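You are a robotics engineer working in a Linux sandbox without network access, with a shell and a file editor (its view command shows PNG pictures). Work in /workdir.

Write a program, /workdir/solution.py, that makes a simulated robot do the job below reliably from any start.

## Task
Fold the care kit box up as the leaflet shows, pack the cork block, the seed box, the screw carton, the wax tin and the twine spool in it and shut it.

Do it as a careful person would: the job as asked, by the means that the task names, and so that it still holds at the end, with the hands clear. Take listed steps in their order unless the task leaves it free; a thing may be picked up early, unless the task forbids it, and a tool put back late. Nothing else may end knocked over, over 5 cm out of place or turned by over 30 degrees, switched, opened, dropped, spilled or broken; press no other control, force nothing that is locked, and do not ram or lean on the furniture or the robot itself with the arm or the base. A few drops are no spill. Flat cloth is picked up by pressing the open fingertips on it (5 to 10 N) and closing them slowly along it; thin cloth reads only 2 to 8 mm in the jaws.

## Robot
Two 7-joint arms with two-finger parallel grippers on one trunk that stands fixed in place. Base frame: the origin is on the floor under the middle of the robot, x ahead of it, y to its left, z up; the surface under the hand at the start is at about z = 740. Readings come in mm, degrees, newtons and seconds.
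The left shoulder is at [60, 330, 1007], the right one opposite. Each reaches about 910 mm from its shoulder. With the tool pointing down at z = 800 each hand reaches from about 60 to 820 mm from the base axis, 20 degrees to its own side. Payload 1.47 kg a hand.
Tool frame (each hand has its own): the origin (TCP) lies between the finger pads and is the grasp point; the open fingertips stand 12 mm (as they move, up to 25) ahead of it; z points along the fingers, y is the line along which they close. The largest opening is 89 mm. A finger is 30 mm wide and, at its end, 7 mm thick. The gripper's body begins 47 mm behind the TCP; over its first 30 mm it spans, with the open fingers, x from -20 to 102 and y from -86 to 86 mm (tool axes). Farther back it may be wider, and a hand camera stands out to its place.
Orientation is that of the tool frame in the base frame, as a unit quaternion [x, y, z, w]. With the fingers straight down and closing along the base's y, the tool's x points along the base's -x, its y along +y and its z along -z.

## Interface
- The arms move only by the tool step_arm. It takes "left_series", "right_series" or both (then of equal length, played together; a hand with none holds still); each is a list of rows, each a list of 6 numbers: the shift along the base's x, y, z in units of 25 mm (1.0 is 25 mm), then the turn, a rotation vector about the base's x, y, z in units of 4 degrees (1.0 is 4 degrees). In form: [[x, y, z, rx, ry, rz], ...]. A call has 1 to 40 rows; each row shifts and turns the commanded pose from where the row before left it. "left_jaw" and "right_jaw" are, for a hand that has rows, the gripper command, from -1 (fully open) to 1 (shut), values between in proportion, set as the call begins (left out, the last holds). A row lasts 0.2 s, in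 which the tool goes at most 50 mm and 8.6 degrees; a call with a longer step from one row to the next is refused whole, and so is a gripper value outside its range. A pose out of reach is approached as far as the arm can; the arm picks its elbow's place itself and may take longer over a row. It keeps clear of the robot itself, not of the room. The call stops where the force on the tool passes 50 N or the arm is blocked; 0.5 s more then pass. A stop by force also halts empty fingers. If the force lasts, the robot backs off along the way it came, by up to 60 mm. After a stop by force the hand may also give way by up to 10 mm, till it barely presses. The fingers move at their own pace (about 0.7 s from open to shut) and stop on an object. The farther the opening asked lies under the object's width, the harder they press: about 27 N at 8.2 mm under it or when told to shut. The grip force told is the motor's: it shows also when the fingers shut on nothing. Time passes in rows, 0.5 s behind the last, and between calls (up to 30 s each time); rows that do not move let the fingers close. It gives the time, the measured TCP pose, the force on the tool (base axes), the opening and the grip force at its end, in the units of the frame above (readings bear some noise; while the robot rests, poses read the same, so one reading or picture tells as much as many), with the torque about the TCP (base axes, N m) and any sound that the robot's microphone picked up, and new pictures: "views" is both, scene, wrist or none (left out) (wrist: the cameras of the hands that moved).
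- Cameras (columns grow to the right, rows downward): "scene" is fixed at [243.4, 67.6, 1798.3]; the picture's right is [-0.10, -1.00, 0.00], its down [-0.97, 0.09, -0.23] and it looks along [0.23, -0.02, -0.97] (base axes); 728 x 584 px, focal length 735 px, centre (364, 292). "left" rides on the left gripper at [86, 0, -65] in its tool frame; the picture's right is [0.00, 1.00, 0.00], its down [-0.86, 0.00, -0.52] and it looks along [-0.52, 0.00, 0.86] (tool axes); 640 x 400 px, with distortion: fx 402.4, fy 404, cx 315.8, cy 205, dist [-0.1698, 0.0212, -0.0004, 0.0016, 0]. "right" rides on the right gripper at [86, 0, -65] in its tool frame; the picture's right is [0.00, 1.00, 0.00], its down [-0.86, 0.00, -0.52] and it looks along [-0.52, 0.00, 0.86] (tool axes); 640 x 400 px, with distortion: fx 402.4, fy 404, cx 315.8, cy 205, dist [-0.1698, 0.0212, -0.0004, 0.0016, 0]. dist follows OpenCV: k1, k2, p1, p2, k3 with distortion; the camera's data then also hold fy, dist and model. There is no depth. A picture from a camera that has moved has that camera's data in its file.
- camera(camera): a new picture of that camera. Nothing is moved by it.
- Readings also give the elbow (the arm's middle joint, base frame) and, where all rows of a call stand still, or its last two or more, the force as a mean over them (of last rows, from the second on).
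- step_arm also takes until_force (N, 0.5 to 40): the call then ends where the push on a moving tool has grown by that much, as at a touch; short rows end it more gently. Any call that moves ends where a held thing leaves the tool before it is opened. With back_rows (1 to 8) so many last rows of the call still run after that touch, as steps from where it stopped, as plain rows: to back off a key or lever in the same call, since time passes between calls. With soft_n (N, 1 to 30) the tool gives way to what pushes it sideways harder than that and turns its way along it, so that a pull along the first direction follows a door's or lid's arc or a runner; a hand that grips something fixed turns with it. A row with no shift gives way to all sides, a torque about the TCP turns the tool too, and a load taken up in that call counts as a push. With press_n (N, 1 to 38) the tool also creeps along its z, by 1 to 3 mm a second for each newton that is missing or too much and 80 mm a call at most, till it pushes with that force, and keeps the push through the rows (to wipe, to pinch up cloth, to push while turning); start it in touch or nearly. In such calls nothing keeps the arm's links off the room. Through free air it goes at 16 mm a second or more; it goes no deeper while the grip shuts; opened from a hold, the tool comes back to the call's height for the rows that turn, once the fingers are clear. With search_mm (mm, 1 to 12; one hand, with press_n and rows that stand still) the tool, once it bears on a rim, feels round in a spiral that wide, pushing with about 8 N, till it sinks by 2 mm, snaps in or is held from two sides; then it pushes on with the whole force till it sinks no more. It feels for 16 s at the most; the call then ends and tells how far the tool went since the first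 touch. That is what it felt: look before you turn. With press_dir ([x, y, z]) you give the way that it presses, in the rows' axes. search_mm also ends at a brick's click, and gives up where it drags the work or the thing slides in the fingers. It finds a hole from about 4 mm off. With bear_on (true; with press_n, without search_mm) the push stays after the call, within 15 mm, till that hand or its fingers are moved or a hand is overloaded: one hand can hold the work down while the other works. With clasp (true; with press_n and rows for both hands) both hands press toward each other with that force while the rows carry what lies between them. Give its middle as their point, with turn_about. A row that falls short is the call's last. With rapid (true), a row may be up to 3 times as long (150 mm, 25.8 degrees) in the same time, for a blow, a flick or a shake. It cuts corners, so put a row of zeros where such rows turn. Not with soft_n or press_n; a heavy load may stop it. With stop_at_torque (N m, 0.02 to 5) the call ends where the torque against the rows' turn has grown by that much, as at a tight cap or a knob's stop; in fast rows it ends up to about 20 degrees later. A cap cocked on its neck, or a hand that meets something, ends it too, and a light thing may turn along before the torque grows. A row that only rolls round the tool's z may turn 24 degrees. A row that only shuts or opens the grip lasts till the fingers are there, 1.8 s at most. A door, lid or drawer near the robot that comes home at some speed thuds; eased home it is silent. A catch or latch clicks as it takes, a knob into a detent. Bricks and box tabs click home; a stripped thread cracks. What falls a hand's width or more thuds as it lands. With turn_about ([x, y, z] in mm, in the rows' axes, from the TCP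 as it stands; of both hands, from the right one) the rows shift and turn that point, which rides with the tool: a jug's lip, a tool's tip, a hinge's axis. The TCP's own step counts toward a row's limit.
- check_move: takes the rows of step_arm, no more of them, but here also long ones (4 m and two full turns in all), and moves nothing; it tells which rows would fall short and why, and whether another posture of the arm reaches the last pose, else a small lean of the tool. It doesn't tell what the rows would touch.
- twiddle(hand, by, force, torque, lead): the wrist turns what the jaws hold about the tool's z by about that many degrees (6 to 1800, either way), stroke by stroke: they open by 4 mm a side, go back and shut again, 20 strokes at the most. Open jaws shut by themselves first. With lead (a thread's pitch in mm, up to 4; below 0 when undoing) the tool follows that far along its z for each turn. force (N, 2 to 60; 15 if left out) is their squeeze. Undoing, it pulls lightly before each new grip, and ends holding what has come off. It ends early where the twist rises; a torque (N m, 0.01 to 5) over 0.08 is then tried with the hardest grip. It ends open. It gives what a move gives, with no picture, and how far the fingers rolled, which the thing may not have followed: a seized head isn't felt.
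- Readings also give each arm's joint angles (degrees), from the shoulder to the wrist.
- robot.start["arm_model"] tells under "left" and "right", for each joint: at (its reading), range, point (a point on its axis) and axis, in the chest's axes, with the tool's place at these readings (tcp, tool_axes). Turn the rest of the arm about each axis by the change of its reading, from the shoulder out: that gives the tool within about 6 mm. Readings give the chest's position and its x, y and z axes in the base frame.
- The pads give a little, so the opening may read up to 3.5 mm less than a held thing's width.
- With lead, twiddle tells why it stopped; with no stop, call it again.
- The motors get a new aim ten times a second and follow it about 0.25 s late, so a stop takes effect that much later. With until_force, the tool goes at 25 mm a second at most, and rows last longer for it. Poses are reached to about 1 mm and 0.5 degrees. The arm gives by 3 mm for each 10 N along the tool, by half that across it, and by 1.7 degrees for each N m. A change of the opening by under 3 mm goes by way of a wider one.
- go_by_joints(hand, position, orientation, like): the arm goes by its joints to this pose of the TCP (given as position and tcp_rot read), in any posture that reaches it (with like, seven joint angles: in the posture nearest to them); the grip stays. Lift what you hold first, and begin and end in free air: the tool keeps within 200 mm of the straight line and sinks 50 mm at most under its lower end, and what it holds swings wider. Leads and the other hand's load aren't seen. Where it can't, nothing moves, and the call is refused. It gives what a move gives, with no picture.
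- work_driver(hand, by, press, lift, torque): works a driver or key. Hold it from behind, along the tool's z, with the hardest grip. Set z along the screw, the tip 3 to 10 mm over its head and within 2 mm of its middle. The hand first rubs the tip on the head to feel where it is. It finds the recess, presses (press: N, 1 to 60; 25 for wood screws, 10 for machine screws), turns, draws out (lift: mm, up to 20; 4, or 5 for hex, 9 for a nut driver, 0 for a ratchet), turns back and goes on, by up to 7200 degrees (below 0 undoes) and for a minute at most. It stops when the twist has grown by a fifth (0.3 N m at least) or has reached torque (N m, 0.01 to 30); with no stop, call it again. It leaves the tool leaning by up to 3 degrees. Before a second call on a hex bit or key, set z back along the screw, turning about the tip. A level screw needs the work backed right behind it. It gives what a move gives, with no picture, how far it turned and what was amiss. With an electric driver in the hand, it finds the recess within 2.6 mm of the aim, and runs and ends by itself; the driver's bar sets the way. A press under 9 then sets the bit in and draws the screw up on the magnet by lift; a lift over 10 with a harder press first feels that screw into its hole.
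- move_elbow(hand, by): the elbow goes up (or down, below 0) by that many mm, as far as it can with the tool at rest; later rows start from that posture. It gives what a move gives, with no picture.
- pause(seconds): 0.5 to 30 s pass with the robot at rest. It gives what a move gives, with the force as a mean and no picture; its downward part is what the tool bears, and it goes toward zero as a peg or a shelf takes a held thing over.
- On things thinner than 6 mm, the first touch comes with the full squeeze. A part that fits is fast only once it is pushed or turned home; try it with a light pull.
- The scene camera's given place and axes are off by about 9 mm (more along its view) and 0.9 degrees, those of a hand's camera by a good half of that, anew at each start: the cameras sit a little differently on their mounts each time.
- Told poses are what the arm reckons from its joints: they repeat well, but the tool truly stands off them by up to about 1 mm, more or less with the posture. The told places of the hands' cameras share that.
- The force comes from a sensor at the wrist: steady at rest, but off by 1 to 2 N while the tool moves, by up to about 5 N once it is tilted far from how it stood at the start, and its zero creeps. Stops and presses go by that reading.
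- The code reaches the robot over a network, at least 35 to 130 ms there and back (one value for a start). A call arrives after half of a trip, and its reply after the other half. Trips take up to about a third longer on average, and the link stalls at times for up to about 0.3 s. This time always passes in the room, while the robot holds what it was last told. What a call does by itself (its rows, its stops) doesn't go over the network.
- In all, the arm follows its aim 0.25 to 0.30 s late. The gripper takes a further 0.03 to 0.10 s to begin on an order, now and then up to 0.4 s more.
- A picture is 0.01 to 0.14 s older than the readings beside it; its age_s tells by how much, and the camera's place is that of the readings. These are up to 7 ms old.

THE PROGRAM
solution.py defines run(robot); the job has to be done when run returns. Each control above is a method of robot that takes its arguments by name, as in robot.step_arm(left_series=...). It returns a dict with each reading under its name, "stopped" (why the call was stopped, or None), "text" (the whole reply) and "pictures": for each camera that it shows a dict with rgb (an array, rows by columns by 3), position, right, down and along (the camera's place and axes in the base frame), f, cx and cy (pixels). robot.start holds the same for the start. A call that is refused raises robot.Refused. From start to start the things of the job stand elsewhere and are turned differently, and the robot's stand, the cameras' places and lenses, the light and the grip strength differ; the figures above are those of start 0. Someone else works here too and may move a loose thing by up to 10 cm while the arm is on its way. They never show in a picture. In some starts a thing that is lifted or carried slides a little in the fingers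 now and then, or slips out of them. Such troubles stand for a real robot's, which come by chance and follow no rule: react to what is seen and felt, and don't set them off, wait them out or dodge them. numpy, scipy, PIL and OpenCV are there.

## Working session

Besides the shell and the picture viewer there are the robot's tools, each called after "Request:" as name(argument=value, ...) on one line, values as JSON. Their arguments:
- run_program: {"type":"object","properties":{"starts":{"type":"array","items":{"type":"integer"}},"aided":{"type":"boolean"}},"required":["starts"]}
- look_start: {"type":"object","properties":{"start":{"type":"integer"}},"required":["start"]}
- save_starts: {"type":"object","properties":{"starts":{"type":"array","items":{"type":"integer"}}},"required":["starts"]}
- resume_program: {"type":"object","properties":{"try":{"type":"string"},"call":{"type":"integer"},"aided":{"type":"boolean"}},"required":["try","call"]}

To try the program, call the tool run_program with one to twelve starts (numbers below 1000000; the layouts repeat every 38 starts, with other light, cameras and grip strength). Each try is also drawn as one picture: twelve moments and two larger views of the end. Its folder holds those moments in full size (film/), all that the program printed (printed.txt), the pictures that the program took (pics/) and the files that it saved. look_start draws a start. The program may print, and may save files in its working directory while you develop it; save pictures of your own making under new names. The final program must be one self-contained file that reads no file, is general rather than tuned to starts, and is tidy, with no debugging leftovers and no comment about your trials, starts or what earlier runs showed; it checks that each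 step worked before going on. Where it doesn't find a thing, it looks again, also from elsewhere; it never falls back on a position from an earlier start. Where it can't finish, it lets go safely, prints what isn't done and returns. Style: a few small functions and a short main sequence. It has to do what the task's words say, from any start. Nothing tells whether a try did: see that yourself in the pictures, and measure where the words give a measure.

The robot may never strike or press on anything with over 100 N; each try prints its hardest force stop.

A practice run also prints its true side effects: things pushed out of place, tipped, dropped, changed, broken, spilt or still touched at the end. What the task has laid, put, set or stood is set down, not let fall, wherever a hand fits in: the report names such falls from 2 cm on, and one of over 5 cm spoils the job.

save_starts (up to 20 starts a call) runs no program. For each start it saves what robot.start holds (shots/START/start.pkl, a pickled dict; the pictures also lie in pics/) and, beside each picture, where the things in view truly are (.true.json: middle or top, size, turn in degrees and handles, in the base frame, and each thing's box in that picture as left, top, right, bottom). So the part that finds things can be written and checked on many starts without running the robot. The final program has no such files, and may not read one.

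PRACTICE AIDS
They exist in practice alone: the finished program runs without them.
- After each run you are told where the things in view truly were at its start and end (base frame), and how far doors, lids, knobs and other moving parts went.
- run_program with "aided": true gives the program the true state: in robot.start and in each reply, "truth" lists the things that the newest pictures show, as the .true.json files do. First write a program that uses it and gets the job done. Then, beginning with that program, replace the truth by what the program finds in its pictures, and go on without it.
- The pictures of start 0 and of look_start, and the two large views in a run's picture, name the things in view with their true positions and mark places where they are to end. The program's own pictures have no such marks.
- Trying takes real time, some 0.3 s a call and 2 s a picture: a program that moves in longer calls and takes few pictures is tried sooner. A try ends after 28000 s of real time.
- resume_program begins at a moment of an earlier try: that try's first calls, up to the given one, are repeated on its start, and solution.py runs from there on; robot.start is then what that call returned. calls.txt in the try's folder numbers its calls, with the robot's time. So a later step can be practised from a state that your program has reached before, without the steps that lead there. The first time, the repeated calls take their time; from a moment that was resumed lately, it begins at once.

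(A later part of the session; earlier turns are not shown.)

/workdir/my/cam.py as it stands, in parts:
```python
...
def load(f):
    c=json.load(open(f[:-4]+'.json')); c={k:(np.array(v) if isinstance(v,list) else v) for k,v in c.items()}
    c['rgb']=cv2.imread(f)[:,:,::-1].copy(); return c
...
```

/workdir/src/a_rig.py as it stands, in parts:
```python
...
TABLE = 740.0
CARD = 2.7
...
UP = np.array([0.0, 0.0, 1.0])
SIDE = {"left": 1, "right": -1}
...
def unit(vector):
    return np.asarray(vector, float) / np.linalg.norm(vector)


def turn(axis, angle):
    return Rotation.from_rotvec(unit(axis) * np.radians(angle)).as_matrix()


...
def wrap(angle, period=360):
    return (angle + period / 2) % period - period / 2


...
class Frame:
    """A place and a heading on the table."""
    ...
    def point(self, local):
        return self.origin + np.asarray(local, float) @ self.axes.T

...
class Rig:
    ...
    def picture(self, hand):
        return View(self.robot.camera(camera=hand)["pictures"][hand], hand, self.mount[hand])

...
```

Request:
run_program(starts=[7,12,16,17,23,25], aided=true)

```text
start 7: the program ran to its end; ended at 28 s after 20 calls; force stops 0; side effects: none; picture: runs/046_start7/film.png
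truly, at the start (base frame, mm): care kit box middle [592.0, -252.0, 741.0], turned -107.0 degrees; cork block middle [515.0, 141.0, 763.0], turned 167.0 degrees; care kit box inside top [594.0, -253.0, 743.0], turned -107.0 degrees; seed box middle [537.0, 42.0, 762.0], turned 168.0 degrees; screw carton middle [445.0, 69.0, 765.0], turned 159.0 degrees; wax tin middle [585.0, 215.0, 763.0], turned 164.0 degrees; twine spool middle [493.0, 241.0, 767.0], turned 164.0 degrees; care kit leaflet middle [793.0, 147.0, 873.0], turned -96.0 degrees; goods board middle [515.0, 143.0, 746.0], turned 164.0 degrees; care kit box inner wall middle [454.0, -210.0, 741.0], turned to 0.0 degrees (shut 90.0, open 0.0); care kit box wall top middle [477.0, -217.0, 741.0], turned to -0.0 degrees (shut 90.0, open 0.0); care kit box front wall middle [501.0, -224.0, 741.0], turned to -0.0 degrees (shut 90.0, open 0.0); care kit box left front ear middle [535.0, -106.0, 741.0], turned to -0.0 degrees (shut 90.0, open 0.0); care kit box left side middle [628.0, -134.0, 741.0], turned to 0.0 degrees (shut 90.0, open 0.0); care kit box right front ear middle [463.0, -341.0, 741.0], turned to -0.0 degrees (shut 90.0, open 0.0); care kit box left back ear middle [719.0, -162.0, 741.0], turned to 0.0 degrees (shut 90.0, open 0.0)
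truly, at the end (base frame, mm): care kit box middle [592.0, -252.0, 741.0], turned -107.0 degrees; care kit box inside top [594.0, -253.0, 743.0], turned -107.0 degrees; seed box middle [537.0, 42.0, 762.0], turned 168.0 degrees; screw carton middle [445.0, 69.0, 765.0], turned 159.0 degrees; care kit box left front ear middle [535.0, -106.0, 741.0], turned to -0.0 degrees (shut 90.0, open 0.0); care kit box left side middle [628.0, -134.0, 741.0], turned to 0.0 degrees (shut 90.0, open 0.0); care kit box inner wall middle [454.0, -210.0, 741.0], turned to 0.0 degrees (shut 90.0, open 0.0); care kit box wall top middle [477.0, -217.0, 741.0], turned to -0.0 degrees (shut 90.0, open 0.0); goods board middle [515.0, 143.0, 746.0], turned 164.0 degrees; care kit box front wall middle [501.0, -224.0, 741.0], turned to -0.0 degrees (shut 90.0, open 0.0); care kit box right front ear middle [463.0, -341.0, 741.0], turned to -0.0 degrees (shut 90.0, open 0.0); purple t-shirt middle [465.0, -576.0, 766.0], its own corners (two of the hem, then the upper outer ends) [[377.0, -529.0, 742.0], [493.0, -647.0, 742.0], [512.0, -625.0, 756.0], [443.0, -502.0, 741.0]], the middle of its top edge [572.0, -641.0, 748.0], 20% lying open; care kit box left back ear middle [719.0, -162.0, 741.0], turned to 0.0 degrees (shut 90.0, open 0.0); care kit box right side middle [556.0, -370.0, 741.0], turned to 0.0 degrees (shut 90.0, open 0.0); care kit box back wall middle [684.0, -280.0, 741.0], turned to -0.0 degrees (shut 90.0, open 0.0); care kit leaflet middle [793.0, 147.0, 873.0], turned -96.0 degrees
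truly, parts that move: care kit box inner wall turns from 90 (shut) to 0 (open) degrees: 0 at the start, 0 to 0 on the way, 0 at the end; care kit box wall top turns from 90 (shut) to 0 (open) degrees: -0 at the start, -0 to -0 on the way, -0 at the end; care kit box front wall turns from 90 (shut) to 0 (open) degrees: -0 at the start, -0 to -0 on the way, -0 at the end; care kit box left front ear turns from 90 (shut) to 0 (open) degrees: -0 at the start, -0 to -0 on the way, -0 at the end; care kit box left side turns from 90 (shut) to 0 (open) degrees: 0 at the start, 0 to 0 on the way, 0 at the end; care kit box right front ear turns from 90 (shut) to 0 (open) degrees: -0 at the start, -0 to -0 on the way, -0 at the end; care kit box left back ear turns from 90 (shut) to 0 (open) degrees: 0 at the start, 0 to 0 on the way, 0 at the end; care kit box right side turns from 90 (shut) to 0 (open) degrees: 0 at the start, 0 to 0 on the way, 0 at the end
3364 42 28.1 [47.8, 25.3, -9.1, 98.2, 4.9, 57.1, 127.0] [27.2, -30.1, -36.9, 135.1, -18.7, 70.8, 90.5]

start 12: the program ran to its end; ended at 27 s after 20 calls; force stops 0; side effects: none; picture: runs/046_start12/film.png
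truly, at the start (base frame, mm): care kit box middle [464.0, -236.0, 741.0], turned -106.0 degrees; cork block middle [522.0, 90.0, 763.0], turned -1.0 degrees; care kit box inside top [466.0, -236.0, 743.0], turned -106.0 degrees; seed box middle [480.0, 183.0, 762.0], turned 0.0 degrees; screw carton middle [576.0, 175.0, 765.0], turned -9.0 degrees; wax tin middle [469.0, 3.0, 763.0], turned -4.0 degrees; twine spool middle [564.0, -3.0, 767.0], turned -4.0 degrees; care kit box front wall middle [372.0, -209.0, 741.0], turned to -0.0 degrees (shut 90.0, open 0.0); goods board middle [522.0, 88.0, 746.0], turned -4.0 degrees; care kit box wall top middle [348.0, -202.0, 741.0], turned to -0.0 degrees (shut 90.0, open 0.0); care kit box inner wall middle [325.0, -196.0, 741.0], turned to -0.0 degrees (shut 90.0, open 0.0); care kit box right front ear middle [336.0, -327.0, 741.0], turned to -0.0 degrees (shut 90.0, open 0.0); care kit box left front ear middle [404.0, -91.0, 741.0], turned to -0.0 degrees (shut 90.0, open 0.0); care kit box right side middle [430.0, -354.0, 741.0], turned to 0.0 degrees (shut 90.0, open 0.0); care kit box left side middle [498.0, -118.0, 741.0], turned to 0.0 degrees (shut 90.0, open 0.0); care kit box back wall middle [556.0, -263.0, 741.0], turned to -0.0 degrees (shut 90.0, open 0.0)
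truly, at the end (base frame, mm): care kit box middle [464.0, -236.0, 741.0], turned -106.0 degrees; cork block middle [522.0, 90.0, 763.0], turned -1.0 degrees; care kit box inside top [466.0, -236.0, 743.0], turned -106.0 degrees; seed box middle [480.0, 183.0, 762.0], turned 0.0 degrees; screw carton middle [576.0, 175.0, 765.0], turned -9.0 degrees; wax tin middle [469.0, 3.0, 763.0], turned -4.0 degrees; twine spool middle [564.0, -3.0, 767.0], turned -4.0 degrees; care kit box left side middle [498.0, -118.0, 741.0], turned to 0.0 degrees (shut 90.0, open 0.0); care kit box left front ear middle [404.0, -91.0, 741.0], turned to -0.0 degrees (shut 90.0, open 0.0); goods board middle [522.0, 88.0, 746.0], turned -4.0 degrees; care kit box left back ear middle [589.0, -144.0, 741.0], turned to 0.0 degrees (shut 90.0, open 0.0); care kit box front wall middle [372.0, -209.0, 741.0], turned to -0.0 degrees (shut 90.0, open 0.0); care kit box wall top middle [348.0, -202.0, 741.0], turned to -0.0 degrees (shut 90.0, open 0.0); care kit box right side middle [430.0, -354.0, 741.0], turned to 0.0 degrees (shut 90.0, open 0.0); care kit box left lid wing middle [677.0, -180.0, 741.0], turned to 0.0 degrees (shut 90.0, open 0.0); care kit box back wall middle [556.0, -263.0, 741.0], turned to -0.0 degrees (shut 90.0, open 0.0)
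truly, parts that move: care kit box front wall turns from 90 (shut) to 0 (open) degrees: -0 at the start, -0 to -0 on the way, -0 at the end; care kit box wall top turns from 90 (shut) to 0 (open) degrees: -0 at the start, -0 to -0 on the way, -0 at the end; care kit box inner wall turns from 90 (shut) to 0 (open) degrees: -0 at the start, -0 to -0 on the way, -0 at the end; care kit box right front ear turns from 90 (shut) to 0 (open) degrees: -0 at the start, -0 to -0 on the way, -0 at the end; care kit box left front ear turns from 90 (shut) to 0 (open) degrees: -0 at the start, -0 to -0 on the way, -0 at the end; care kit box right side turns from 90 (shut) to 0 (open) degrees: 0 at the start, 0 to 0 on the way, 0 at the end; care kit box left side turns from 90 (shut) to 0 (open) degrees: 0 at the start, 0 to 0 on the way, 0 at the end; care kit box back wall turns from 90 (shut) to 0 (open) degrees: -0 at the start, -0 to -0 on the way, -0 at the end
3329 39 27.3 [74.7, 31.3, -41.9, 97.9, 23.7, 60.1, 115.2] [49.1, -42.7, -51.8, 133.9, -33.1, 77.8, 103.7]

start 16: the program ran to its end; ended at 28 s after 20 calls; force stops 0; side effects: none; picture: runs/046_start16/film.png
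truly, at the start (base frame, mm): care kit box middle [529.0, -213.0, 742.0], turned -180.0 degrees; cork block middle [573.0, 140.0, 763.0], turned 165.0 degrees; care kit box inside top [529.0, -215.0, 743.0], turned -180.0 degrees; seed box middle [591.0, 40.0, 762.0], turned 166.0 degrees; screw carton middle [501.0, 71.0, 765.0], turned 157.0 degrees; wax tin middle [646.0, 211.0, 763.0], turned 162.0 degrees; twine spool middle [555.0, 240.0, 767.0], turned 162.0 degrees; care kit box right side middle [406.0, -214.0, 742.0], turned to 0.0 degrees (shut 90.0, open 0.0); care kit box right front ear middle [406.0, -116.0, 742.0], turned to -0.0 degrees (shut 90.0, open 0.0); goods board middle [574.0, 142.0, 746.0], turned 162.0 degrees; care kit box right back ear middle [407.0, -309.0, 741.0], turned to 0.0 degrees (shut 90.0, open 0.0); care kit box front wall middle [529.0, -117.0, 742.0], turned to -0.0 degrees (shut 90.0, open 0.0); care kit box wall top middle [529.0, -92.0, 742.0], turned to 0.0 degrees (shut 90.0, open 0.0); care kit box back wall middle [530.0, -309.0, 742.0], turned to 0.3 degrees (shut 90.0, open 0.0); care kit box inner wall middle [529.0, -68.0, 742.0], turned to 0.0 degrees (shut 90.0, open 0.0); care kit box right lid wing middle [417.0, -403.0, 743.0], turned to -0.0 degrees (shut 90.0, open 0.0)
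truly, at the end (base frame, mm): care kit box middle [529.0, -213.0, 742.0], turned -180.0 degrees; cork block middle [573.0, 140.0, 763.0], turned 165.0 degrees; care kit box inside top [529.0, -215.0, 743.0], turned -180.0 degrees; seed box middle [591.0, 40.0, 762.0], turned 166.0 degrees; screw carton middle [501.0, 71.0, 765.0], turned 157.0 degrees; wax tin middle [646.0, 211.0, 763.0], turned 162.0 degrees; twine spool middle [555.0, 240.0, 767.0], turned 162.0 degrees; care kit box inner wall middle [529.0, -68.0, 742.0], turned to 0.0 degrees (shut 90.0, open 0.0); care kit box wall top middle [529.0, -92.0, 742.0], turned to 0.0 degrees (shut 90.0, open 0.0); care kit box front wall middle [529.0, -117.0, 742.0], turned to -0.0 degrees (shut 90.0, open 0.0); care kit box right front ear middle [406.0, -116.0, 742.0], turned to -0.0 degrees (shut 90.0, open 0.0); care kit box left front ear middle [652.0, -115.0, 742.0], turned to -0.0 degrees (shut 90.0, open 0.0); goods board middle [574.0, 142.0, 746.0], turned 162.0 degrees; care kit box right side middle [406.0, -214.0, 742.0], turned to 0.0 degrees (shut 90.0, open 0.0); care kit box right lid wing middle [417.0, -403.0, 743.0], turned to -0.0 degrees (shut 90.0, open 0.0); care kit box left side middle [653.0, -212.0, 742.0], turned to 0.0 degrees (shut 90.0, open 0.0)
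truly, parts that move: care kit box right side turns from 90 (shut) to 0 (open) degrees: 0 at the start, 0 to 0 on the way, 0 at the end; care kit box right front ear turns from 90 (shut) to 0 (open) degrees: -0 at the start, -0 to -0 on the way, -0 at the end; care kit box right back ear turns from 90 (shut) to 0 (open) degrees: 0 at the start, 0 to 0 on the way, 0 at the end; care kit box front wall turns from 90 (shut) to 0 (open) degrees: -0 at the start, -0 to -0 on the way, -0 at the end; care kit box wall top turns from 90 (shut) to 0 (open) degrees: 0 at the start, 0 to 0 on the way, 0 at the end; care kit box back wall turns from 90 (shut) to 0 (open) degrees: 0.3 at the start, 0.3 to 0.3 on the way, 0.3 at the end; care kit box inner wall turns from 90 (shut) to 0 (open) degrees: 0 at the start, 0 to 0 on the way, 0 at the end; care kit box right lid wing turns from 90 (shut) to 0 (open) degrees: -0 at the start, -0 to -0 on the way, -0 at the end
3329 41 28.3 [74.1, 31.3, -41.3, 97.6, 23.4, 60.2, 114.9] [49.6, -43.3, -52.1, 133.9, -33.7, 78.1, 103.9]

start 17: the program ran to its end; ended at 22 s after 20 calls; force stops 0; side effects: none; picture: runs/046_start17/film.png
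truly, at the start (base frame, mm): care kit box middle [418.0, -76.0, 741.0], turned -123.0 degrees; cork block middle [460.0, 306.0, 763.0], turned -156.0 degrees; care kit box inside top [420.0, -77.0, 743.0], turned -123.0 degrees; seed box middle [537.0, 238.0, 762.0], turned -155.0 degrees; screw carton middle [446.0, 206.0, 765.0], turned -164.0 degrees; wax tin middle [473.0, 407.0, 763.0], turned -159.0 degrees; twine spool middle [384.0, 373.0, 767.0], turned -159.0 degrees; goods board middle [460.0, 308.0, 746.0], turned -159.0 degrees; care kit box front wall middle [338.0, -24.0, 741.0], turned to -0.0 degrees (shut 90.0, open 0.0); care kit box wall top middle [317.0, -10.0, 741.0], turned to -0.0 degrees (shut 90.0, open 0.0); care kit box inner wall middle [297.0, 3.0, 741.0], turned to -0.0 degrees (shut 90.0, open 0.0); care kit box left side middle [486.0, 27.0, 741.0], turned to 0.0 degrees (shut 90.0, open 0.0); care kit box right side middle [351.0, -179.0, 741.0], turned to 0.0 degrees (shut 90.0, open 0.0); care kit box back wall middle [498.0, -129.0, 741.0], turned to -0.0 degrees (shut 90.0, open 0.0); care kit box left front ear middle [404.0, 80.0, 741.0], turned to -0.0 degrees (shut 90.0, open 0.0); care kit box right front ear middle [269.0, -126.0, 741.0], turned to -0.0 degrees (shut 90.0, open 0.0)
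truly, at the end (base frame, mm): care kit box middle [418.0, -76.0, 741.0], turned -123.0 degrees; cork block middle [460.0, 306.0, 763.0], turned -156.0 degrees; care kit box inside top [420.0, -77.0, 743.0], turned -123.0 degrees; seed box middle [537.0, 238.0, 762.0], turned -155.0 degrees; screw carton middle [446.0, 206.0, 765.0], turned -164.0 degrees; wax tin middle [473.0, 407.0, 763.0], turned -159.0 degrees; twine spool middle [384.0, 373.0, 767.0], turned -159.0 degrees; care kit box left back ear middle [565.0, -26.0, 741.0], turned to 0.0 degrees (shut 90.0, open 0.0); care kit box left side middle [486.0, 27.0, 741.0], turned to 0.0 degrees (shut 90.0, open 0.0); care kit box back wall middle [498.0, -129.0, 741.0], turned to -0.0 degrees (shut 90.0, open 0.0); care kit box left lid wing middle [638.0, -85.0, 741.0], turned to 0.0 degrees (shut 90.0, open 0.0); care kit box left front ear middle [404.0, 80.0, 741.0], turned to -0.0 degrees (shut 90.0, open 0.0); care kit box lid middle [574.0, -178.0, 741.0], turned to 0.0 degrees (shut 90.0, open 0.0); care kit box front wall middle [338.0, -24.0, 741.0], turned to -0.0 degrees (shut 90.0, open 0.0); purple t-shirt middle [415.0, -426.0, 766.0], its own corners (two of the hem, then the upper outer ends) [[327.0, -379.0, 742.0], [443.0, -497.0, 742.0], [462.0, -475.0, 756.0], [393.0, -352.0, 741.0]], the middle of its top edge [522.0, -491.0, 748.0], 20% lying open; care kit box wall top middle [317.0, -10.0, 741.0], turned to -0.0 degrees (shut 90.0, open 0.0)
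truly, parts that move: care kit box front wall turns from 90 (shut) to 0 (open) degrees: -0 at the start, -0 to -0 on the way, -0 at the end; care kit box wall top turns from 90 (shut) to 0 (open) degrees: -0 at the start, -0 to -0 on the way, -0 at the end; care kit box inner wall turns from 90 (shut) to 0 (open) degrees: -0 at the start, -0 to -0 on the way, -0 at the end; care kit box left side turns from 90 (shut) to 0 (open) degrees: 0 at the start, 0 to 0 on the way, 0 at the end; care kit box right side turns from 90 (shut) to 0 (open) degrees: 0 at the start, 0 to 0 on the way, 0 at the end; care kit box back wall turns from 90 (shut) to 0 (open) degrees: -0 at the start, -0 to -0 on the way, -0 at the end; care kit box left front ear turns from 90 (shut) to 0 (open) degrees: -0 at the start, -0 to -0 on the way, -0 at the end; care kit box right front ear turns from 90 (shut) to 0 (open) degrees: -0 at the start, -0 to -0 on the way, -0 at the end
short left (400, -80, 260, -180) [ 400.   -18.9 1010.3] 7
right_grip_force: 0.1
right_joint angles: [8.1, -25.3, -21.2, 135.9, -9.9, 68.0, 82.5]
right_elbow: [-17.0, -359.9, 1292.9]
left joints allow a turn about the tool's z of: [350.0, 0.0]
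chest position: [-0.1, 0.1, 1007.0]
chest axes: [[1.0, -0.0001, 0.0], [0.0001, 1.0, -0.0001], [0.0, 0.0001, 1.0]]
short left (450, -150, 180, -90) [ 400.   -18.7 1010.8] inger_gap: 88.7
right_grip_force: 0.0
right_joint angles: [8.1, -25.3, -21.2, 135.9, -9.9, 68.0, 82.5]
right_elbow: [-17.0, -359.9, 1292.9]
left joints allow a turn about the tool's z of: [350.0, 0.0]
chest position: [-0.1, 0.1, 1007.0]
chest axes: [[1.0, 0.0, 0.0], [0.0, 1.0, 0.0], [0.0, 0.0, 1.0]]
short left (520, -60, 220, 0) [ 400.   -18.8 1010.8] inger_gap: 88.7
right_grip_force: 0.0
right_joint angles: [8.1, -25.3, -21.2, 135.9, -9.9, 68.0, 82.5]
right_elbow: [-17.0, -359.9, 1292.9]
left joints allow a turn about the tool's z of: [350.0, 0.0]
chest position: [-0.1, 0.1, 1007.0]
chest axes: [[1.0, 0.0, 0.0], [0.0, 1.0, 0.0], [0.0, 0.0, 1.0]]
3363 36 21.7 [-92.0, -100.0, 62.4, 92.4, 99.8, 118.0, 90.5] [8.1, -25.3, -21.1, 136.0, -9.9, 68.0, 82.5]

start 23: the program ran to its end; ended at 27 s after 20 calls; force stops 0; side effects: none; picture: runs/046_start23/film.png
truly, at the start (base frame, mm): care kit box middle [570.0, -20.0, 741.0], turned -110.0 degrees; cork block middle [553.0, 329.0, 763.0], turned 3.0 degrees; care kit box inside top [571.0, -20.0, 743.0], turned -110.0 degrees; seed box middle [504.0, 418.0, 762.0], turned 4.0 degrees; screw carton middle [600.0, 417.0, 765.0], turned -5.0 degrees; wax tin middle [505.0, 238.0, 763.0], turned 0.0 degrees; twine spool middle [601.0, 239.0, 767.0], turned 0.0 degrees; care kit box front wall middle [479.0, 12.0, 741.0], turned to -0.0 degrees (shut 90.0, open 0.0); care kit box wall top middle [456.0, 21.0, 741.0], turned to -0.0 degrees (shut 90.0, open 0.0); care kit box inner wall middle [433.0, 29.0, 741.0], turned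 to 0.0 degrees (shut 90.0, open 0.0); care kit box right front ear middle [436.0, -103.0, 741.0], turned to -0.0 degrees (shut 90.0, open 0.0); care kit box left front ear middle [519.0, 129.0, 741.0], turned to -0.0 degrees (shut 90.0, open 0.0); care kit box right side middle [528.0, -136.0, 741.0], turned to 0.0 degrees (shut 90.0, open 0.0); goods board middle [553.0, 327.0, 746.0], turned 0.0 degrees; care kit box left side middle [611.0, 96.0, 741.0], turned to 0.0 degrees (shut 90.0, open 0.0); care kit box back wall middle [660.0, -52.0, 741.0], turned to -0.0 degrees (shut 90.0, open 0.0)
truly, at the end (base frame, mm): care kit box middle [570.0, -20.0, 741.0], turned -110.0 degrees; cork block middle [553.0, 329.0, 763.0], turned 3.0 degrees; care kit box inside top [571.0, -20.0, 743.0], turned -110.0 degrees; seed box middle [504.0, 418.0, 762.0], turned 4.0 degrees; screw carton middle [600.0, 417.0, 765.0], turned -5.0 degrees; wax tin middle [505.0, 238.0, 763.0], turned 0.0 degrees; twine spool middle [601.0, 239.0, 767.0], turned 0.0 degrees; care kit box front wall middle [479.0, 12.0, 741.0], turned to -0.0 degrees (shut 90.0, open 0.0); care kit box wall top middle [456.0, 21.0, 741.0], turned to -0.0 degrees (shut 90.0, open 0.0); care kit box right front ear middle [436.0, -103.0, 741.0], turned to -0.0 degrees (shut 90.0, open 0.0); care kit box inner wall middle [433.0, 29.0, 741.0], turned to 0.0 degrees (shut 90.0, open 0.0); care kit box right side middle [528.0, -136.0, 741.0], turned to 0.0 degrees (shut 90.0, open 0.0); care kit box back wall middle [660.0, -52.0, 741.0], turned to -0.0 degrees (shut 90.0, open 0.0); care kit box left front ear middle [519.0, 129.0, 741.0], turned to -0.0 degrees (shut 90.0, open 0.0); care kit box right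 back ear middle [618.0, -167.0, 741.0], turned to 0.0 degrees (shut 90.0, open 0.0); care kit box left side middle [611.0, 96.0, 741.0], turned to 0.0 degrees (shut 90.0, open 0.0)
truly, parts that move: care kit box front wall turns from 90 (shut) to 0 (open) degrees: -0 at the start, -0 to -0 on the way, -0 at the end; care kit box wall top turns from 90 (shut) to 0 (open) degrees: -0 at the start, -0 to -0 on the way, -0 at the end; care kit box inner wall turns from 90 (shut) to 0 (open) degrees: 0 at the start, 0 to 0 on the way, 0 at the end; care kit box right front ear turns from 90 (shut) to 0 (open) degrees: -0 at the start, -0 to -0 on the way, -0 at the end; care kit box left front ear turns from 90 (shut) to 0 (open) degrees: -0 at the start, -0 to -0 on the way, -0 at the end; care kit box right side turns from 90 (shut) to 0 (open) degrees: 0 at the start, 0 to 0 on the way, 0 at the end; care kit box left side turns from 90 (shut) to 0 (open) degrees: 0 at the start, 0 to 0 on the way, 0 at the end; care kit box back wall turns from 90 (shut) to 0 (open) degrees: -0 at the start, -0 to -0 on the way, -0 at the end
short left (400, -80, 260, -180) [ 400.3  -20.7 1010.2] p: 88.8
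right_grip_force: 0.0
right_joint angles: [-0.1, -24.0, -14.2, 135.8, -6.1, 67.6, 79.3]
right_elbow: [-13.0, -343.0, 1295.0]
left joints allow a turn about the tool's z of: [350.0, 0.0]
chest position: [0.1, -0.0, 1007.0]
chest axes: [[1.0, 0.0, -0.0001], [0.0, 1.0, 0.0], [0.0001, 0.0, 1.0]]
short left (450, -150, 180, -90) [ 400.3  -20.6 1010.6] nger_gap: 88.8
right_grip_force: 0.1
right_joint angles: [-0.1, -24.0, -14.2, 135.8, -6.1, 67.6, 79.3]
right_elbow: [-13.0, -343.0, 1295.0]
left joints allow a turn about the tool's z of: [350.0, 0.0]
chest position: [0.0, -0.0, 1007.0]
chest axes: [[1.0, 0.0, 0.0], [0.0, 1.0, 0.0], [0.0, 0.0, 1.0]]
3329 42 27.3 [-91.5, -100.2, 62.4, 93.1, 99.8, 117.5, 90.6] [-0.1, -24.0, -14.2, 135.8, -6.1, 67.6, 79.3]

start 25: the program ran to its end; ended at 30 s after 20 calls; force stops 0; side effects: none; picture: runs/046_start25/film.png
truly, at the start (base frame, mm): care kit box middle [622.0, -258.0, 741.0], turned -98.0 degrees; cork block middle [558.0, 137.0, 763.0], turned -25.0 degrees; care kit box inside top [624.0, -258.0, 743.0], turned -98.0 degrees; seed box middle [558.0, 239.0, 762.0], turned -24.0 degrees; screw carton middle [642.0, 192.0, 765.0], turned -33.0 degrees; wax tin middle [473.0, 81.0, 763.0], turned -28.0 degrees; twine spool middle [558.0, 35.0, 767.0], turned -28.0 degrees; care kit box inner wall middle [479.0, -238.0, 741.0], turned to 0.0 degrees (shut 90.0, open 0.0); care kit box wall top middle [503.0, -241.0, 741.0], turned to -0.0 degrees (shut 90.0, open 0.0); care kit box front wall middle [528.0, -245.0, 741.0], turned to -0.0 degrees (shut 90.0, open 0.0); care kit box right front ear middle [508.0, -366.0, 741.0], turned to -0.0 degrees (shut 90.0, open 0.0); care kit box left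 front ear middle [543.0, -123.0, 741.0], turned to -0.0 degrees (shut 90.0, open 0.0); care kit box right side middle [605.0, -380.0, 741.0], turned to 0.0 degrees (shut 90.0, open 0.0); care kit box left side middle [640.0, -136.0, 741.0], turned to 0.0 degrees (shut 90.0, open 0.0); care kit box back wall middle [717.0, -272.0, 741.0], turned to -0.0 degrees (shut 90.0, open 0.0); care kit box right back ear middle [699.0, -393.0, 741.0], turned to 0.0 degrees (shut 90.0, open 0.0)
truly, at the end (base frame, mm): care kit box middle [622.0, -258.0, 741.0], turned -98.0 degrees; cork block middle [558.0, 137.0, 763.0], turned -25.0 degrees; care kit box inside top [624.0, -258.0, 743.0], turned -98.0 degrees; seed box middle [558.0, 239.0, 762.0], turned -24.0 degrees; screw carton middle [642.0, 192.0, 765.0], turned -33.0 degrees; wax tin middle [473.0, 81.0, 763.0], turned -28.0 degrees; twine spool middle [558.0, 35.0, 767.0], turned -28.0 degrees; care kit box left front ear middle [543.0, -123.0, 741.0], turned to -0.0 degrees (shut 90.0, open 0.0); care kit box left side middle [640.0, -136.0, 741.0], turned to 0.0 degrees (shut 90.0, open 0.0); goods board middle [557.0, 136.0, 746.0], turned -28.0 degrees; care kit box inner wall middle [479.0, -238.0, 741.0], turned to 0.0 degrees (shut 90.0, open 0.0); care kit box wall top middle [503.0, -241.0, 741.0], turned to -0.0 degrees (shut 90.0, open 0.0); care kit box front wall middle [528.0, -245.0, 741.0], turned to -0.0 degrees (shut 90.0, open 0.0); care kit box right front ear middle [508.0, -366.0, 741.0], turned to -0.0 degrees (shut 90.0, open 0.0); care kit box left back ear middle [734.0, -150.0, 741.0], turned to 0.0 degrees (shut 90.0, open 0.0); purple t-shirt middle [515.0, -576.0, 766.0], its own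 corners (two of the hem, then the upper outer ends) [[427.0, -529.0, 742.0], [543.0, -647.0, 742.0], [562.0, -625.0, 756.0], [493.0, -502.0, 741.0]], the middle of its top edge [622.0, -641.0, 748.0], 20% lying open
truly, parts that move: care kit box inner wall turns from 90 (shut) to 0 (open) degrees: 0 at the start, 0 to 0 on the way, 0 at the end; care kit box wall top turns from 90 (shut) to 0 (open) degrees: -0 at the start, -0 to -0 on the way, -0 at the end; care kit box front wall turns from 90 (shut) to 0 (open) degrees: -0 at the start, -0 to -0 on the way, -0 at the end; care kit box right front ear turns from 90 (shut) to 0 (open) degrees: -0 at the start, -0 to -0 on the way, -0 at the end; care kit box left front ear turns from 90 (shut) to 0 (open) degrees: -0 at the start, -0 to -0 on the way, -0 at the end; care kit box right side turns from 90 (shut) to 0 (open) degrees: 0 at the start, 0 to 0 on the way, 0 at the end; care kit box left side turns from 90 (shut) to 0 (open) degrees: 0 at the start, 0 to 0 on the way, 0 at the end; care kit box back wall turns from 90 (shut) to 0 (open) degrees: -0 at the start, -0 to -0 on the way, -0 at the end
short left (400, -80, 260, -180) [ 399.2  -20.8 1009.5] _finger_gap: 88.8
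right_grip_force: 0.1
right_joint angles: [96.2, 44.2, -127.1, 133.5, 34.4, 79.2, 42.2]
right_elbow: [82.1, -145.0, 1238.8]
left joints allow a turn about the tool's z of: [60.0, 0.0]
chest position: [0.1, 0.0, 1007.0]
chest axes: [[1.0, 0.0, 0.0], [0.0, 1.0, 0.0], [0.0, 0.0, 1.0]]
short left (450, -150, 180, -90) [ 399.2  -20.7 1009.6] _finger_gap: 88.8
right_grip_force: 0.0
right_joint angles: [96.2, 44.2, -127.1, 133.5, 34.4, 79.2, 42.2]
right_elbow: [82.1, -145.0, 1238.8]
left joints allow a turn about the tool's z of: [60.0, 0.0]
chest position: [0.1, 0.0, 1007.0]
chest axes: [[1.0, 0.0, 0.0], [0.0, 1.0, 0.0], [0.0, 0.0, 1.0]]
3329 45 29.8 [-90.9, -99.7, 63.1, 93.3, 98.9, 116.6, 90.3] [96.2, 44.2, -127.1, 133.5, 34.4, 79.2, 42.2]
```

```bash
cd /workdir; ls runs | tail -7; ls runs/$(ls runs | tail -1)/ runs/$(ls runs | tail -1)/pics
```

```text
045_start4
046_start12
046_start16
046_start17
046_start23
046_start25
046_start7
runs/046_start7/:
calls.txt
film
film.png
pics
printed.txt
solution.py

runs/046_start7/pics:
000_left.json
000_left.png
000_right.json
000_right.png
000_scene.json
000_scene.png
003_right.json
003_right.png
006_right.json
006_right.png
008_right.json
008_right.png
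011_right.json
011_right.png
014_left.json
014_left.png
017_left.json
017_left.png
019_left.json
019_left.png
022_left.json
022_left.png
024_left.json
024_left.png
```

```bash
cd /workdir
cut -c1-220 runs/046_start17/calls.txt | sed -n 12,22p; python3 - <<'E'
import pickle,numpy as np
np.set_printoptions(precision=0,suppress=True,linewidth=200)
for n in range(28):
    s=pickle.load(open(f'/workdir/shots/{n}/start.pkl','rb'))
    print(n,np.array(s['left_position']),np.array(s['left_joint angles']),np.array(s['right_position']),np.array(s['right_joint angles']))
m=s['arm_model']
for h in ('left','right'): print(np.array(m[h]['range']).tolist(),np.array(m[h]['axis']).round(1).tolist())
E
```

```text
12 15.1 s camera
13 16.9 s step_arm
14 17.0 s camera
15 17.8 s step_arm
16 17.8 s camera
17 18.7 s step_arm
18 18.7 s camera
19 21.7 s step_arm
20 21.8 s camera
0 [ 414.  207. 1071.] [  38.  -21.  -15.  120.   -6.   80. -156.] [ 422. -188. 1050.] [  82.  -30.  -48.  120.  -22.   81. -139.]
1 [482. 230. 986.] [  93.  -27.  -70.  121.  -27.   71. -145.] [ 376. -108. 1067.] [  48.  -18.  -11.  119.   -4.   79. -142.]
2 [ 474.  262. 1008.] [  74.  -22.  -57.  121.  -20.   72. -154.] [ 456.  -77. 1004.] [  29.   -1.    4.  112.   -0.   69. -148.]
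3 [486. 221. 993.] [  95.  -26.  -71.  119.  -26.   72. -145.] [ 418. -198. 1084.] [  81.  -30.  -46.  116.  -21.   86. -139.]
4 [475. 246. 992.] [  89.  -30.  -66.  122.  -28.   73. -145.] [ 428. -178. 1014.] [  82.  -26.  -50.  124.  -21.   74. -139.]
5 [ 411.  213. 1039.] [  38.  -22.  -16.  126.   -6.   76. -156.] [ 591. -229.  986.] [ -51.   42.   84.   95.  -42.   82. -142.]
6 [ 426.  182. 1007.] [  39.  -16.  -15.  127.   -4.   69. -154.] [ 428. -176. 1073.] [  84.  -26.  -48.  115.  -19.   84. -140.]
7 [597. 194. 977.] [ -26.   22.   48.   95.  -17.   71. -154.] [ 368. -133. 1079.] [  61.  -24.  -22.  120.   -9.   82. -139.]
8 [ 443.  133. 1018.] [  56.  -10.  -26.  118.   -5.   71. -149.] [ 411. -213. 1038.] [  79.  -35.  -47.  125.  -25.   81. -138.]
9 [ 450.  201. 1001.] [  35.  -13.  -15.  124.   -4.   68. -159.] [ 423. -189. 1045.] [  82.  -30.  -49.  121.  -22.   80. -138.]
10 [ 380.  263. 1082.] [  63.  -39.  -36.  124.  -21.   89. -145.] [ 535. -210.  989.] [ -62.   33.   92.  108.  -34.   76. -140.]
11 [ 467.  283. 1018.] [  75.  -28.  -57.  121.  -24.   76. -153.] [ 450. -112. 1008.] [  32.   -6.   -3.  116.   -0.   69. -151.]
12 [ 435.  159. 1042.] [  40.  -14.  -14.  118.   -3.   75. -153.] [ 407. -220. 1055.] [  78.  -36.  -45.  123.  -25.   84. -139.]
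13 [ 392.  246. 1046.] [  81.  -46.  -46.  127.  -31.   88. -134.] [ 389.  -51. 1060.] [  36.  -10.    4.  112.    1.   78. -140.]
14 [444. 273. 984.] [  55.  -22.  -42.  130.  -16.   67. -158.] [ 528. -101.  998.] [   3.   10.   25.  101.   -4.   70. -151.]
15 [ 393.  245. 1082.] [  35.  -27.  -16.  123.   -7.   84. -158.] [ 440. -142.  993.] [  71.  -13.  -41.  123.   -9.   67. -146.]
16 [ 437.  150. 1024.] [  40.  -12.  -13.  120.   -3.   72. -152.] [ 419. -197. 1040.] [  82.  -31.  -48.  123.  -23.   80. -138.]
17 [ 419.  384. 1076.] [-53. -28.  34. 121.  16.  84. 156.] [ 388.  -55. 1084.] [  36.  -10.    4.  108.    1.   82. -140.]
18 [432. 166. 994.] [  39.  -13.  -14.  126.   -4.   67. -153.] [ 437. -153. 1071.] [  86.  -21.  -51.  112.  -17.   82. -140.]
19 [ 447.  122. 1015.] [  41.   -8.  -12.  117.   -2.   70. -150.] [ 418. -199. 1059.] [  81.  -31.  -47.  120.  -22.   83. -139.]
20 [454. 331. 978.] [  66.  -30.  -57.  129.  -27.   70. -158.] [499. -14. 982.] [  15.   14.   24.   98.   -6.   69. -140.]
21 [ 417.  202. 1023.] [  38.  -20.  -16.  127.   -6.   72. -155.] [ 424. -187. 1042.] [  83.  -29.  -49.  121.  -22.   80. -138.]
22 [ 474.  377. 1061.] [-54. -17.  41. 114.  11.  79. 164.] [ 383.  -82. 1075.] [  46.  -14.   -8.  114.   -2.   80. -141.]
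23 [ 463.  381. 1084.] [-66. -23.  47. 112.  17.  84. 158.] [ 462.   -2. 1049.] [  30.    8.   10.   94.   -1.   78. -140.]
24 [488. 217. 997.] [ 102.  -32.  -73.  117.  -32.   76. -140.] [ 556. -223.  994.] [ -58.   38.   90.  102.  -38.   80. -140.]
25 [ 445.  674. 1023.] [-28.   8. -15.  99.   2.  74. 137.] [ 432. -233. 1016.] [  94.  -46.  -59.  124.  -38.   85. -131.]
26 [458. 203. 985.] [  82.  -21.  -58.  125.  -19.   68. -146.] [ 410. -215. 1061.] [  79.  -34.  -46.  122.  -24.   85. -139.]
27 [ 392.  247. 1066.] [  35.  -28.  -16.  126.   -8.   81. -158.] [ 447. -120. 1058.] [  43.   -8.  -14.  110.   -2.   77. -150.]
[[-175.0, 175.0], [-116.0, 118.0], [-175.0, 175.0], [-3.0, 181.0], [-175.0, 175.0], [-95.0, 178.0], [-175.0, 175.0]] [[0.0, 0.0, -1.0], [0.6, 0.8, 0.0], [0.4, -0.3, -0.9], [0.3, 0.9, -0.1], [-0.9, 0.4, 0.2], [0.4, 0.9, -0.0], [-0.0, 0.0, 1.0]]
[[-175.0, 175.0], [-116.0, 118.0], [-175.0, 175.0], [-3.0, 181.0], [-175.0, 175.0], [-95.0, 178.0], [-175.0, 175.0]] [[0.0, 0.0, 1.0], [-0.7, 0.7, 0.0], [-0.1, -0.1, 1.0], [-0.5, 0.9, 0.0], [0.8, 0.5, -0.2], [-0.5, 0.9, -0.0], [0.0, 0.0, -1.0]]
```

```bash
cd /workdir; cat > src/b_view.py <<'E'


# ---------------------------------------------------------------- pictures

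class View:
    """A hand camera's picture; mount corrects the camera's place and axes, in its own axes."""

    def __init__(self, picture, hand, mount):
        self.picture, self.hand = picture, hand
        self.rgb = np.asarray(picture["rgb"], np.float32)
        self.place(mount)

    def place(self, mount):
        told = np.column_stack([self.picture[axis] for axis in ("right", "down", "along")])
        self.position = self.picture["position"] + told @ mount[:3]
        self.axes = told @ Rotation.from_rotvec(np.radians(mount[3:])).as_matrix()

    def pixels(self, points):
        seen = (points - self.position) @ self.axes
        depth = np.maximum(seen[..., 2], 1.0)
        x, y = seen[..., 0] / depth, seen[..., 1] / depth
        k1, k2, p1, p2, k3 = self.picture["dist"]
        r = np.minimum(x * x + y * y, 1.6)
        bend = 1 + r * (k1 + r * (k2 + r * k3))
        column = x * bend + 2 * p1 * x * y + p2 * (r + 2 * x * x)
        line = y * bend + 2 * p2 * x * y + p1 * (r + 2 * y * y)
        return np.stack([self.picture["cx"] + self.picture["f"] * column,
                         self.picture["cy"] + self.picture["fy"] * line], -1)

    def colours(self, points, blur=0.7):
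        """The colours at a 2-D array of points; NaN outside the picture."""
        pixels = np.clip(self.pixels(points), -50, 5000).astype(np.float32)
        smooth = cv2.GaussianBlur(self.rgb, (0, 0), blur)
        return cv2.remap(smooth, pixels, None, cv2.INTER_LINEAR, borderValue=(np.nan,) * 3)

    def brightness(self, points, blur=0.7):
        return self.colours(points, blur).mean(-1) + 10


def grid(xs, ys, height):
    return np.stack(np.broadcast_arrays(xs[:, None], ys[None, :], TABLE + height), -1)


# ---------------------------------------------------------------- finding outlines

def edge_points(lines, height=CARD, spacing=7):
    """Rows of point and normal along lines (u0, v0, u1, v1) that have the brighter side on their left."""
    rows = []
    for u0, v0, u1, v1 in lines:
        count = max(1, round(np.hypot(u1 - u0, v1 - v0) / spacing))
        for share in (np.arange(count) + 0.5) / count:
            rows.append([u0 + share * (u1 - u0), v0 + share * (v1 - v0), height, *unit([v1 - v0, u0 - u1, 0])])
    return np.array(rows)


def mirrored(edges):
    return edges * [1, -1, 1, 1, -1, 1]


def both_sides(edges):
    return np.vstack([edges, mirrored(edges)])


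def slopes(views, xs, ys, height):
    """How clearly the level plane at this height gets brighter along x and along y."""
    total, count = 0.0, 0.0
    for view in views:
        light = np.log(view.brightness(grid(xs, ys, height), blur=0.7 * (xs[1] - xs[0])))
        slope = np.array(np.gradient(light))
        slope /= np.hypot(*slope) + 0.08
        total, count = total + np.nan_to_num(slope), count + np.isfinite(slope)
    return (total / np.maximum(count, 1)).astype(np.float32)


def search(views, edges, around, span, yaws, step):
    """The frame, within span of a place, in which the pictures show these edges best."""
    inner = int(span / step)
    outer = inner + int(np.hypot(edges[:, 0], edges[:, 1]).max() / step) + 2
    offsets = step * np.arange(-outer, outer + 1)
    maps = {w: slopes(views, around.x + offsets, around.y + offsets, w) for w in set(edges[:, 2])}
    best, size = (-np.inf, None), 2 * inner + 1
    for yaw in yaws:
        axes = turn(UP, yaw)
        cells = np.round(edges[:, :3] @ axes.T / step).astype(int) + outer - inner
        score = np.zeros((size, size), np.float32)
        for (i, j, _), (nx, ny, _), w in zip(cells, (edges[:, 3:] @ axes.T).tolist(), edges[:, 2]):
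            score -= nx * maps[w][0, i:i + size, j:j + size] + ny * maps[w][1, i:i + size, j:j + size]
        i, j = np.unravel_index(score.argmax(), score.shape)
        if score[i, j] > best[0]:
            best = score[i, j], Frame(around.x + (i - inner) * step, around.y + (j - inner) * step, yaw)
    return best[1]


def trace(view, edges, frame, window):
    """For each edge point: how far along its normal the edge shows (NaN if it doesn't), and if it is in sight."""
    steps = np.arange(-window - 1.5, window + 1.6, 0.25)
    light = view.brightness(frame.point(edges[:, None, :3] + steps[:, None] * edges[:, None, 3:]))
    in_sight = np.isfinite(light).all(1)
    light = np.nan_to_num(light, nan=1.0)
    inside, outside = light[:, :-12], light[:, 12:]
    peak = (inside - outside + light[:, 4:-8] - light[:, 8:-4]).argmax(1)
    clear = (inside / outside)[np.arange(len(peak)), peak] > 1.15
    found = in_sight & clear & (peak > 0) & (peak < inside.shape[1] - 1)
    return np.where(found, steps[peak + 6], np.nan), in_sight & (light.max(1) > 55)


def refine(views, edges, frame, mounts=None, windows=(4, 2.5)):
    """Fit the frame to the traced edges; with mounts given, fit the cameras' mounts as well."""
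    hands = list(mounts or ())
    for window in windows:
        marks = []
        for view in views:
            offset = trace(view, edges, frame, window)[0]
            model, offset = edges[np.isfinite(offset)], offset[np.isfinite(offset), None]
            spots = model[:, :3] + offset * model[:, 3:]
            pixels = view.pixels(frame.point(spots))
            along = view.pixels(frame.point(spots + np.cross(model[:, 3:], UP))) - pixels
            across = along[:, ::-1] * [1, -1] / np.linalg.norm(along, axis=1, keepdims=True)
            marks.append((view, model[:, :3], pixels, across))

        def misfit(values):
            for k, hand in enumerate(hands):
                for view in views:
                    if view.hand == hand:
                        view.place(values[3 + 6 * k:9 + 6 * k])
            moved = Frame(*values[:3])
            errors = [((view.pixels(moved.point(points)) - pixels) * across).sum(1)
                      for view, points, pixels, across in marks]
            return np.concatenate(errors + [(values - first) * 0.05])

        first = np.concatenate([[frame.x, frame.y, frame.yaw]] + [mounts[hand] for hand in hands])
        values = least_squares(misfit, first, loss="cauchy", f_scale=window / 3, x_scale="jac").x
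        misfit(values)
        frame = Frame(*values[:3])
        for k, hand in enumerate(hands):
            mounts[hand] = values[3 + 6 * k:9 + 6 * k]
    return frame


def agreement(views, edges, frame):
    """The share of the edge points in sight that lie on an edge, and the fewest that fix any one direction."""
    normals, count = [], 0
    for view in views:
        offset, in_sight = trace(view, edges, frame, 3)
        normals.append(edges[np.abs(np.nan_to_num(offset, nan=9)) < 1.3, 3:5])
        count += in_sight.sum()
    normals = np.vstack(normals)
    return len(normals) / max(count, 1), np.linalg.eigvalsh(normals.T @ normals)[0]
E
cat > /tmp/model.py <<'E'
LINES=dict(flap=[(291,0,291,79),(289,81.2,258,92)],
 wing=[(247,101,236.5,129),(233,131.5,164,131.5),(160,130.5,148,124),(148,124,136,114.5)],
 bear=[(120,116,120,132),(118,134,102,142.5),(98,143.5,73,143.5)],
 side=[(69,145,-69,145)],
 fear=[(-73,143.5,-103,143.5),(-107,142.5,-123,134.5),(-125,132,-125,107)],
 inner=[(-128,98.3,-162,96.6),(-164,95,-164,76),(-166.5,70,-166.5,42),(-164,36,-164,0)],
 slot=[(-63,73,-63,40),(-67.5,40,-67.5,73)])
E
cat > my/off.py <<'E'
import sys,glob,json,os,time
sys.path.insert(0,'/workdir/my')
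import cam
def loadsrc(*parts):
    g={}
    for p in parts: exec(compile(open(p if '/' in p else f'/workdir/src/{p}.py').read(),p,'exec'),g)
    return g
def pics(run,lo=1,hi=9999):
    out=[]
    for f in sorted(glob.glob(f'/workdir/runs/{run}/pics/*.png')):
        n,h=os.path.basename(f)[:-4].split('_')
        if h in('left','right') and lo<=int(n)<=hi: out.append((int(n),h,cam.load(f)))
    return out
def true_things(n):
    T={}
    for c in ('scene','left','right'):
        for t in json.load(open(f'/workdir/shots/{n}/pics/000_{c}.true.json'))['things']: T[t['name']]=t
    return T
E
cat > /tmp/t1.py <<'E'
import sys;sys.path.insert(0,'/workdir/my')
from off import *
globals().update(loadsrc('a_rig','b_view','/tmp/model.py'))
np.set_printoptions(precision=2,suppress=True,linewidth=200)
L=[l for v in LINES.values() for l in v]
E=both_sides(edge_points(L))
res={i:[] for i in range(len(L))}
for n in (7,12,16,17,23,25):
    mounts={h:np.zeros(6) for h in SIDE}
    V=[View(p,h,mounts[h]) for k,h,p in pics(f'046_start{n}')]
    t=time.time();f=search(V,E[::2],Frame(540,-100),320,range(0,360,3),4);t1=time.time()
    f0=(f.x,f.y,f.yaw)
    f=refine(V,E,f,mounts,(10,7,4,2.5,2));T=true_things(n)['care kit box']
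    print(n,f0,np.array([f.x,f.y,wrap(f.yaw)]),T['centre'],T['yaw']+90,agreement(V,E,f),round(t1-t,1),round(time.time()-t1,1));print('   ',mounts)
    print('   ',np.array([[g.x-f.x,g.y-f.y,g.yaw-f.yaw] for g in [refine([v],E,f) for v in V]]).round(1).tolist())
    if n in (7,12,25):
        for i,l in enumerate(L):
            for v in V: res[i]+=list(trace(v,both_sides(edge_points([l])),f,4)[0])
for i,l in enumerate(L): r=np.array(res[i]);r=r[np.isfinite(r)];print(l,len(r),np.percentile(r,[25,50,75]))
E
python3 /tmp/t1.py
```

```text
7 (np.int64(588), np.int64(-252), 342) [ 590.62 -251.92  -16.69] [592.0, -252.0, 741.0] -17.0 (np.float64(0.9270935960591133), np.float64(449.08625706795857)) 0.3 0.3
    {'left': array([-0.86, -0.5 , -6.65, -0.4 ,  0.08, -0.42]), 'right': array([-3.01, -5.54, -3.51,  0.56,  0.31, -0.16])}
    [[-0.2, -0.0, 0.1], [0.1, -0.2, 0.1], [0.3, -0.1, -0.0], [0.1, 0.2, 0.0], [-0.0, -0.4, -0.1], [-0.3, 0.4, -0.1], [0.1, 0.4, 0.0], [0.2, -0.1, -0.1], [-0.4, -0.1, -0.0]]
12 (np.int64(460), np.int64(-236), 345) [ 461.69 -235.84  -16.31] [464.0, -236.0, 741.0] -16.0 (np.float64(0.8287795992714025), np.float64(346.9430080995065)) 0.3 0.3
    {'left': array([ 4.26,  2.22,  7.32,  0.14, -0.43,  0.49]), 'right': array([-0.82,  2.19,  0.17,  0.01, -0.03, -0.26])}
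    [[0.0, -0.2, -0.0], [0.0, -0.3, 0.2], [0.3, -0.4, -0.2], [-0.3, -0.7, 0.1], [-0.4, -0.8, 0.1], [-0.4, 0.8, -0.0], [0.4, 0.5, -0.1], [-0.1, 0.1, -0.1], [0.3, 0.0, 0.1]]
16 (np.int64(532), np.int64(-212), 270) [ 530.66 -211.38  -89.49] [529.0, -213.0, 742.0] -90.0 (np.float64(0.8644524236983842), np.float64(449.4854519290719)) 0.3 0.3
    {'left': array([-3.01, -4.71,  8.39, -0.48,  0.26,  0.39]), 'right': array([ 1.91,  1.17, 15.53, -0.29,  0.37, -0.01])}
    [[0.2, -0.1, -0.0], [0.1, 0.4, 0.0], [-0.2, 0.1, -0.4], [-0.0, 0.3, 0.0], [0.5, -0.4, -0.1], [-0.1, 0.1, 0.1], [-0.2, -0.0, 0.0], [0.1, -0.2, 0.0], [-0.3, -0.0, -0.1]]
17 (np.int64(412), np.int64(-80), 327) [416.03 -76.47 -32.69] [418.0, -76.0, 741.0] -33.0 (np.float64(0.9257950530035336), np.float64(368.0834334264613)) 0.3 0.3
    {'left': array([-1.54,  2.15,  1.32, -0.12,  0.81, -0.31]), 'right': array([-1.39,  6.06,  2.12, -0.08,  0.07, -0.24])}
    [[-0.3, -0.3, 0.1], [0.3, 0.1, 0.0], [-0.7, 0.1, 0.0], [0.4, 0.2, -0.1], [0.3, 0.1, 0.0], [-0.2, -0.1, 0.0], [-0.2, 0.2, -0.0], [-0.1, 0.1, -0.0], [-0.4, -0.9, 0.2]]
23 (np.int64(564), np.int64(-16), 339) [568.45 -18.24 -19.34] [570.0, -20.0, 741.0] -20.0 (np.float64(0.8621597892888498), np.float64(402.1902715629643)) 0.3 0.4
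    {'left': array([-5.35,  2.45,  7.55, -0.04,  0.78, -0.69]), 'right': array([ 0.97, -4.26, 12.58, -0.1 ,  0.21, -0.12])}
    [[0.8, 1.1, -0.1], [0.3, 0.3, -0.4], [-0.4, 0.5, -0.1], [-0.1, 0.1, -0.4], [0.7, -0.5, 0.0], [-0.3, 0.1, 0.0], [-0.2, -0.0, -0.0], [0.3, -0.5, 0.0], [-0.2, -0.4, -0.1]]
25 (np.int64(620), np.int64(-256), 351) [ 622.14 -258.06   -8.13] [622.0, -258.0, 741.0] -8.0 (np.float64(0.8430799220272904), np.float64(413.6819310843891)) 0.3 0.3
    {'left': array([-3.71,  0.76, -5.29, -0.38,  0.12,  0.1 ]), 'right': array([-0.44, -1.31, -1.75,  0.2 ,  0.32,  0.11])}
    [[-0.1, -0.0, -0.0], [0.1, 0.1, -0.1], [-0.1, 0.0, -0.0], [0.0, 0.3, -0.0], [0.2, -1.5, 0.1], [-0.1, -0.0, 0.1], [-0.2, 0.1, 0.1], [0.1, -1.4, 0.1], [-0.0, -0.1, 0.1]]
(291, 0, 291, 79) 91 [0.   0.5  1.62]
(289, 81.2, 258, 92) 57 [-0.25  0.25  1.25]
(247, 101, 236.5, 129) 37 [1.  2.  2.5]
(233, 131.5, 164, 131.5) 196 [0.5  0.75 1.25]
(160, 130.5, 148, 124) 44 [-0.5  -0.25  0.25]
(148, 124, 136, 114.5) 47 [-0.25  0.25  0.5 ]
(120, 116, 120, 132) 30 [2.75 3.25 3.69]
(118, 134, 102, 142.5) 86 [1.25 1.5  2.  ]
(98, 143.5, 73, 143.5) 127 [-0.75 -0.5  -0.12]
(69, 145, -69, 145) 714 [-0.25  0.    0.25]
(-73, 143.5, -103, 143.5) 151 [-0.75 -0.25  0.  ]
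(-107, 142.5, -123, 134.5) 106 [-0.5  -0.25  0.  ]
(-125, 132, -125, 107) 152 [-0.25  0.    0.25]
(-128, 98.3, -162, 96.6) 197 [-0.25  0.    0.5 ]
(-164, 95, -164, 76) 120 [-0.75 -0.5  -0.25]
(-166.5, 70, -166.5, 42) 154 [-0.25  0.    0.25]
(-164, 36, -164, 0) 194 [-0.5  -0.5  -0.25]
(-63, 73, -63, 40) 233 [0.   0.25 0.75]
(-67.5, 40, -67.5, 73) 233 [-0.5  -0.25 -0.25]
```

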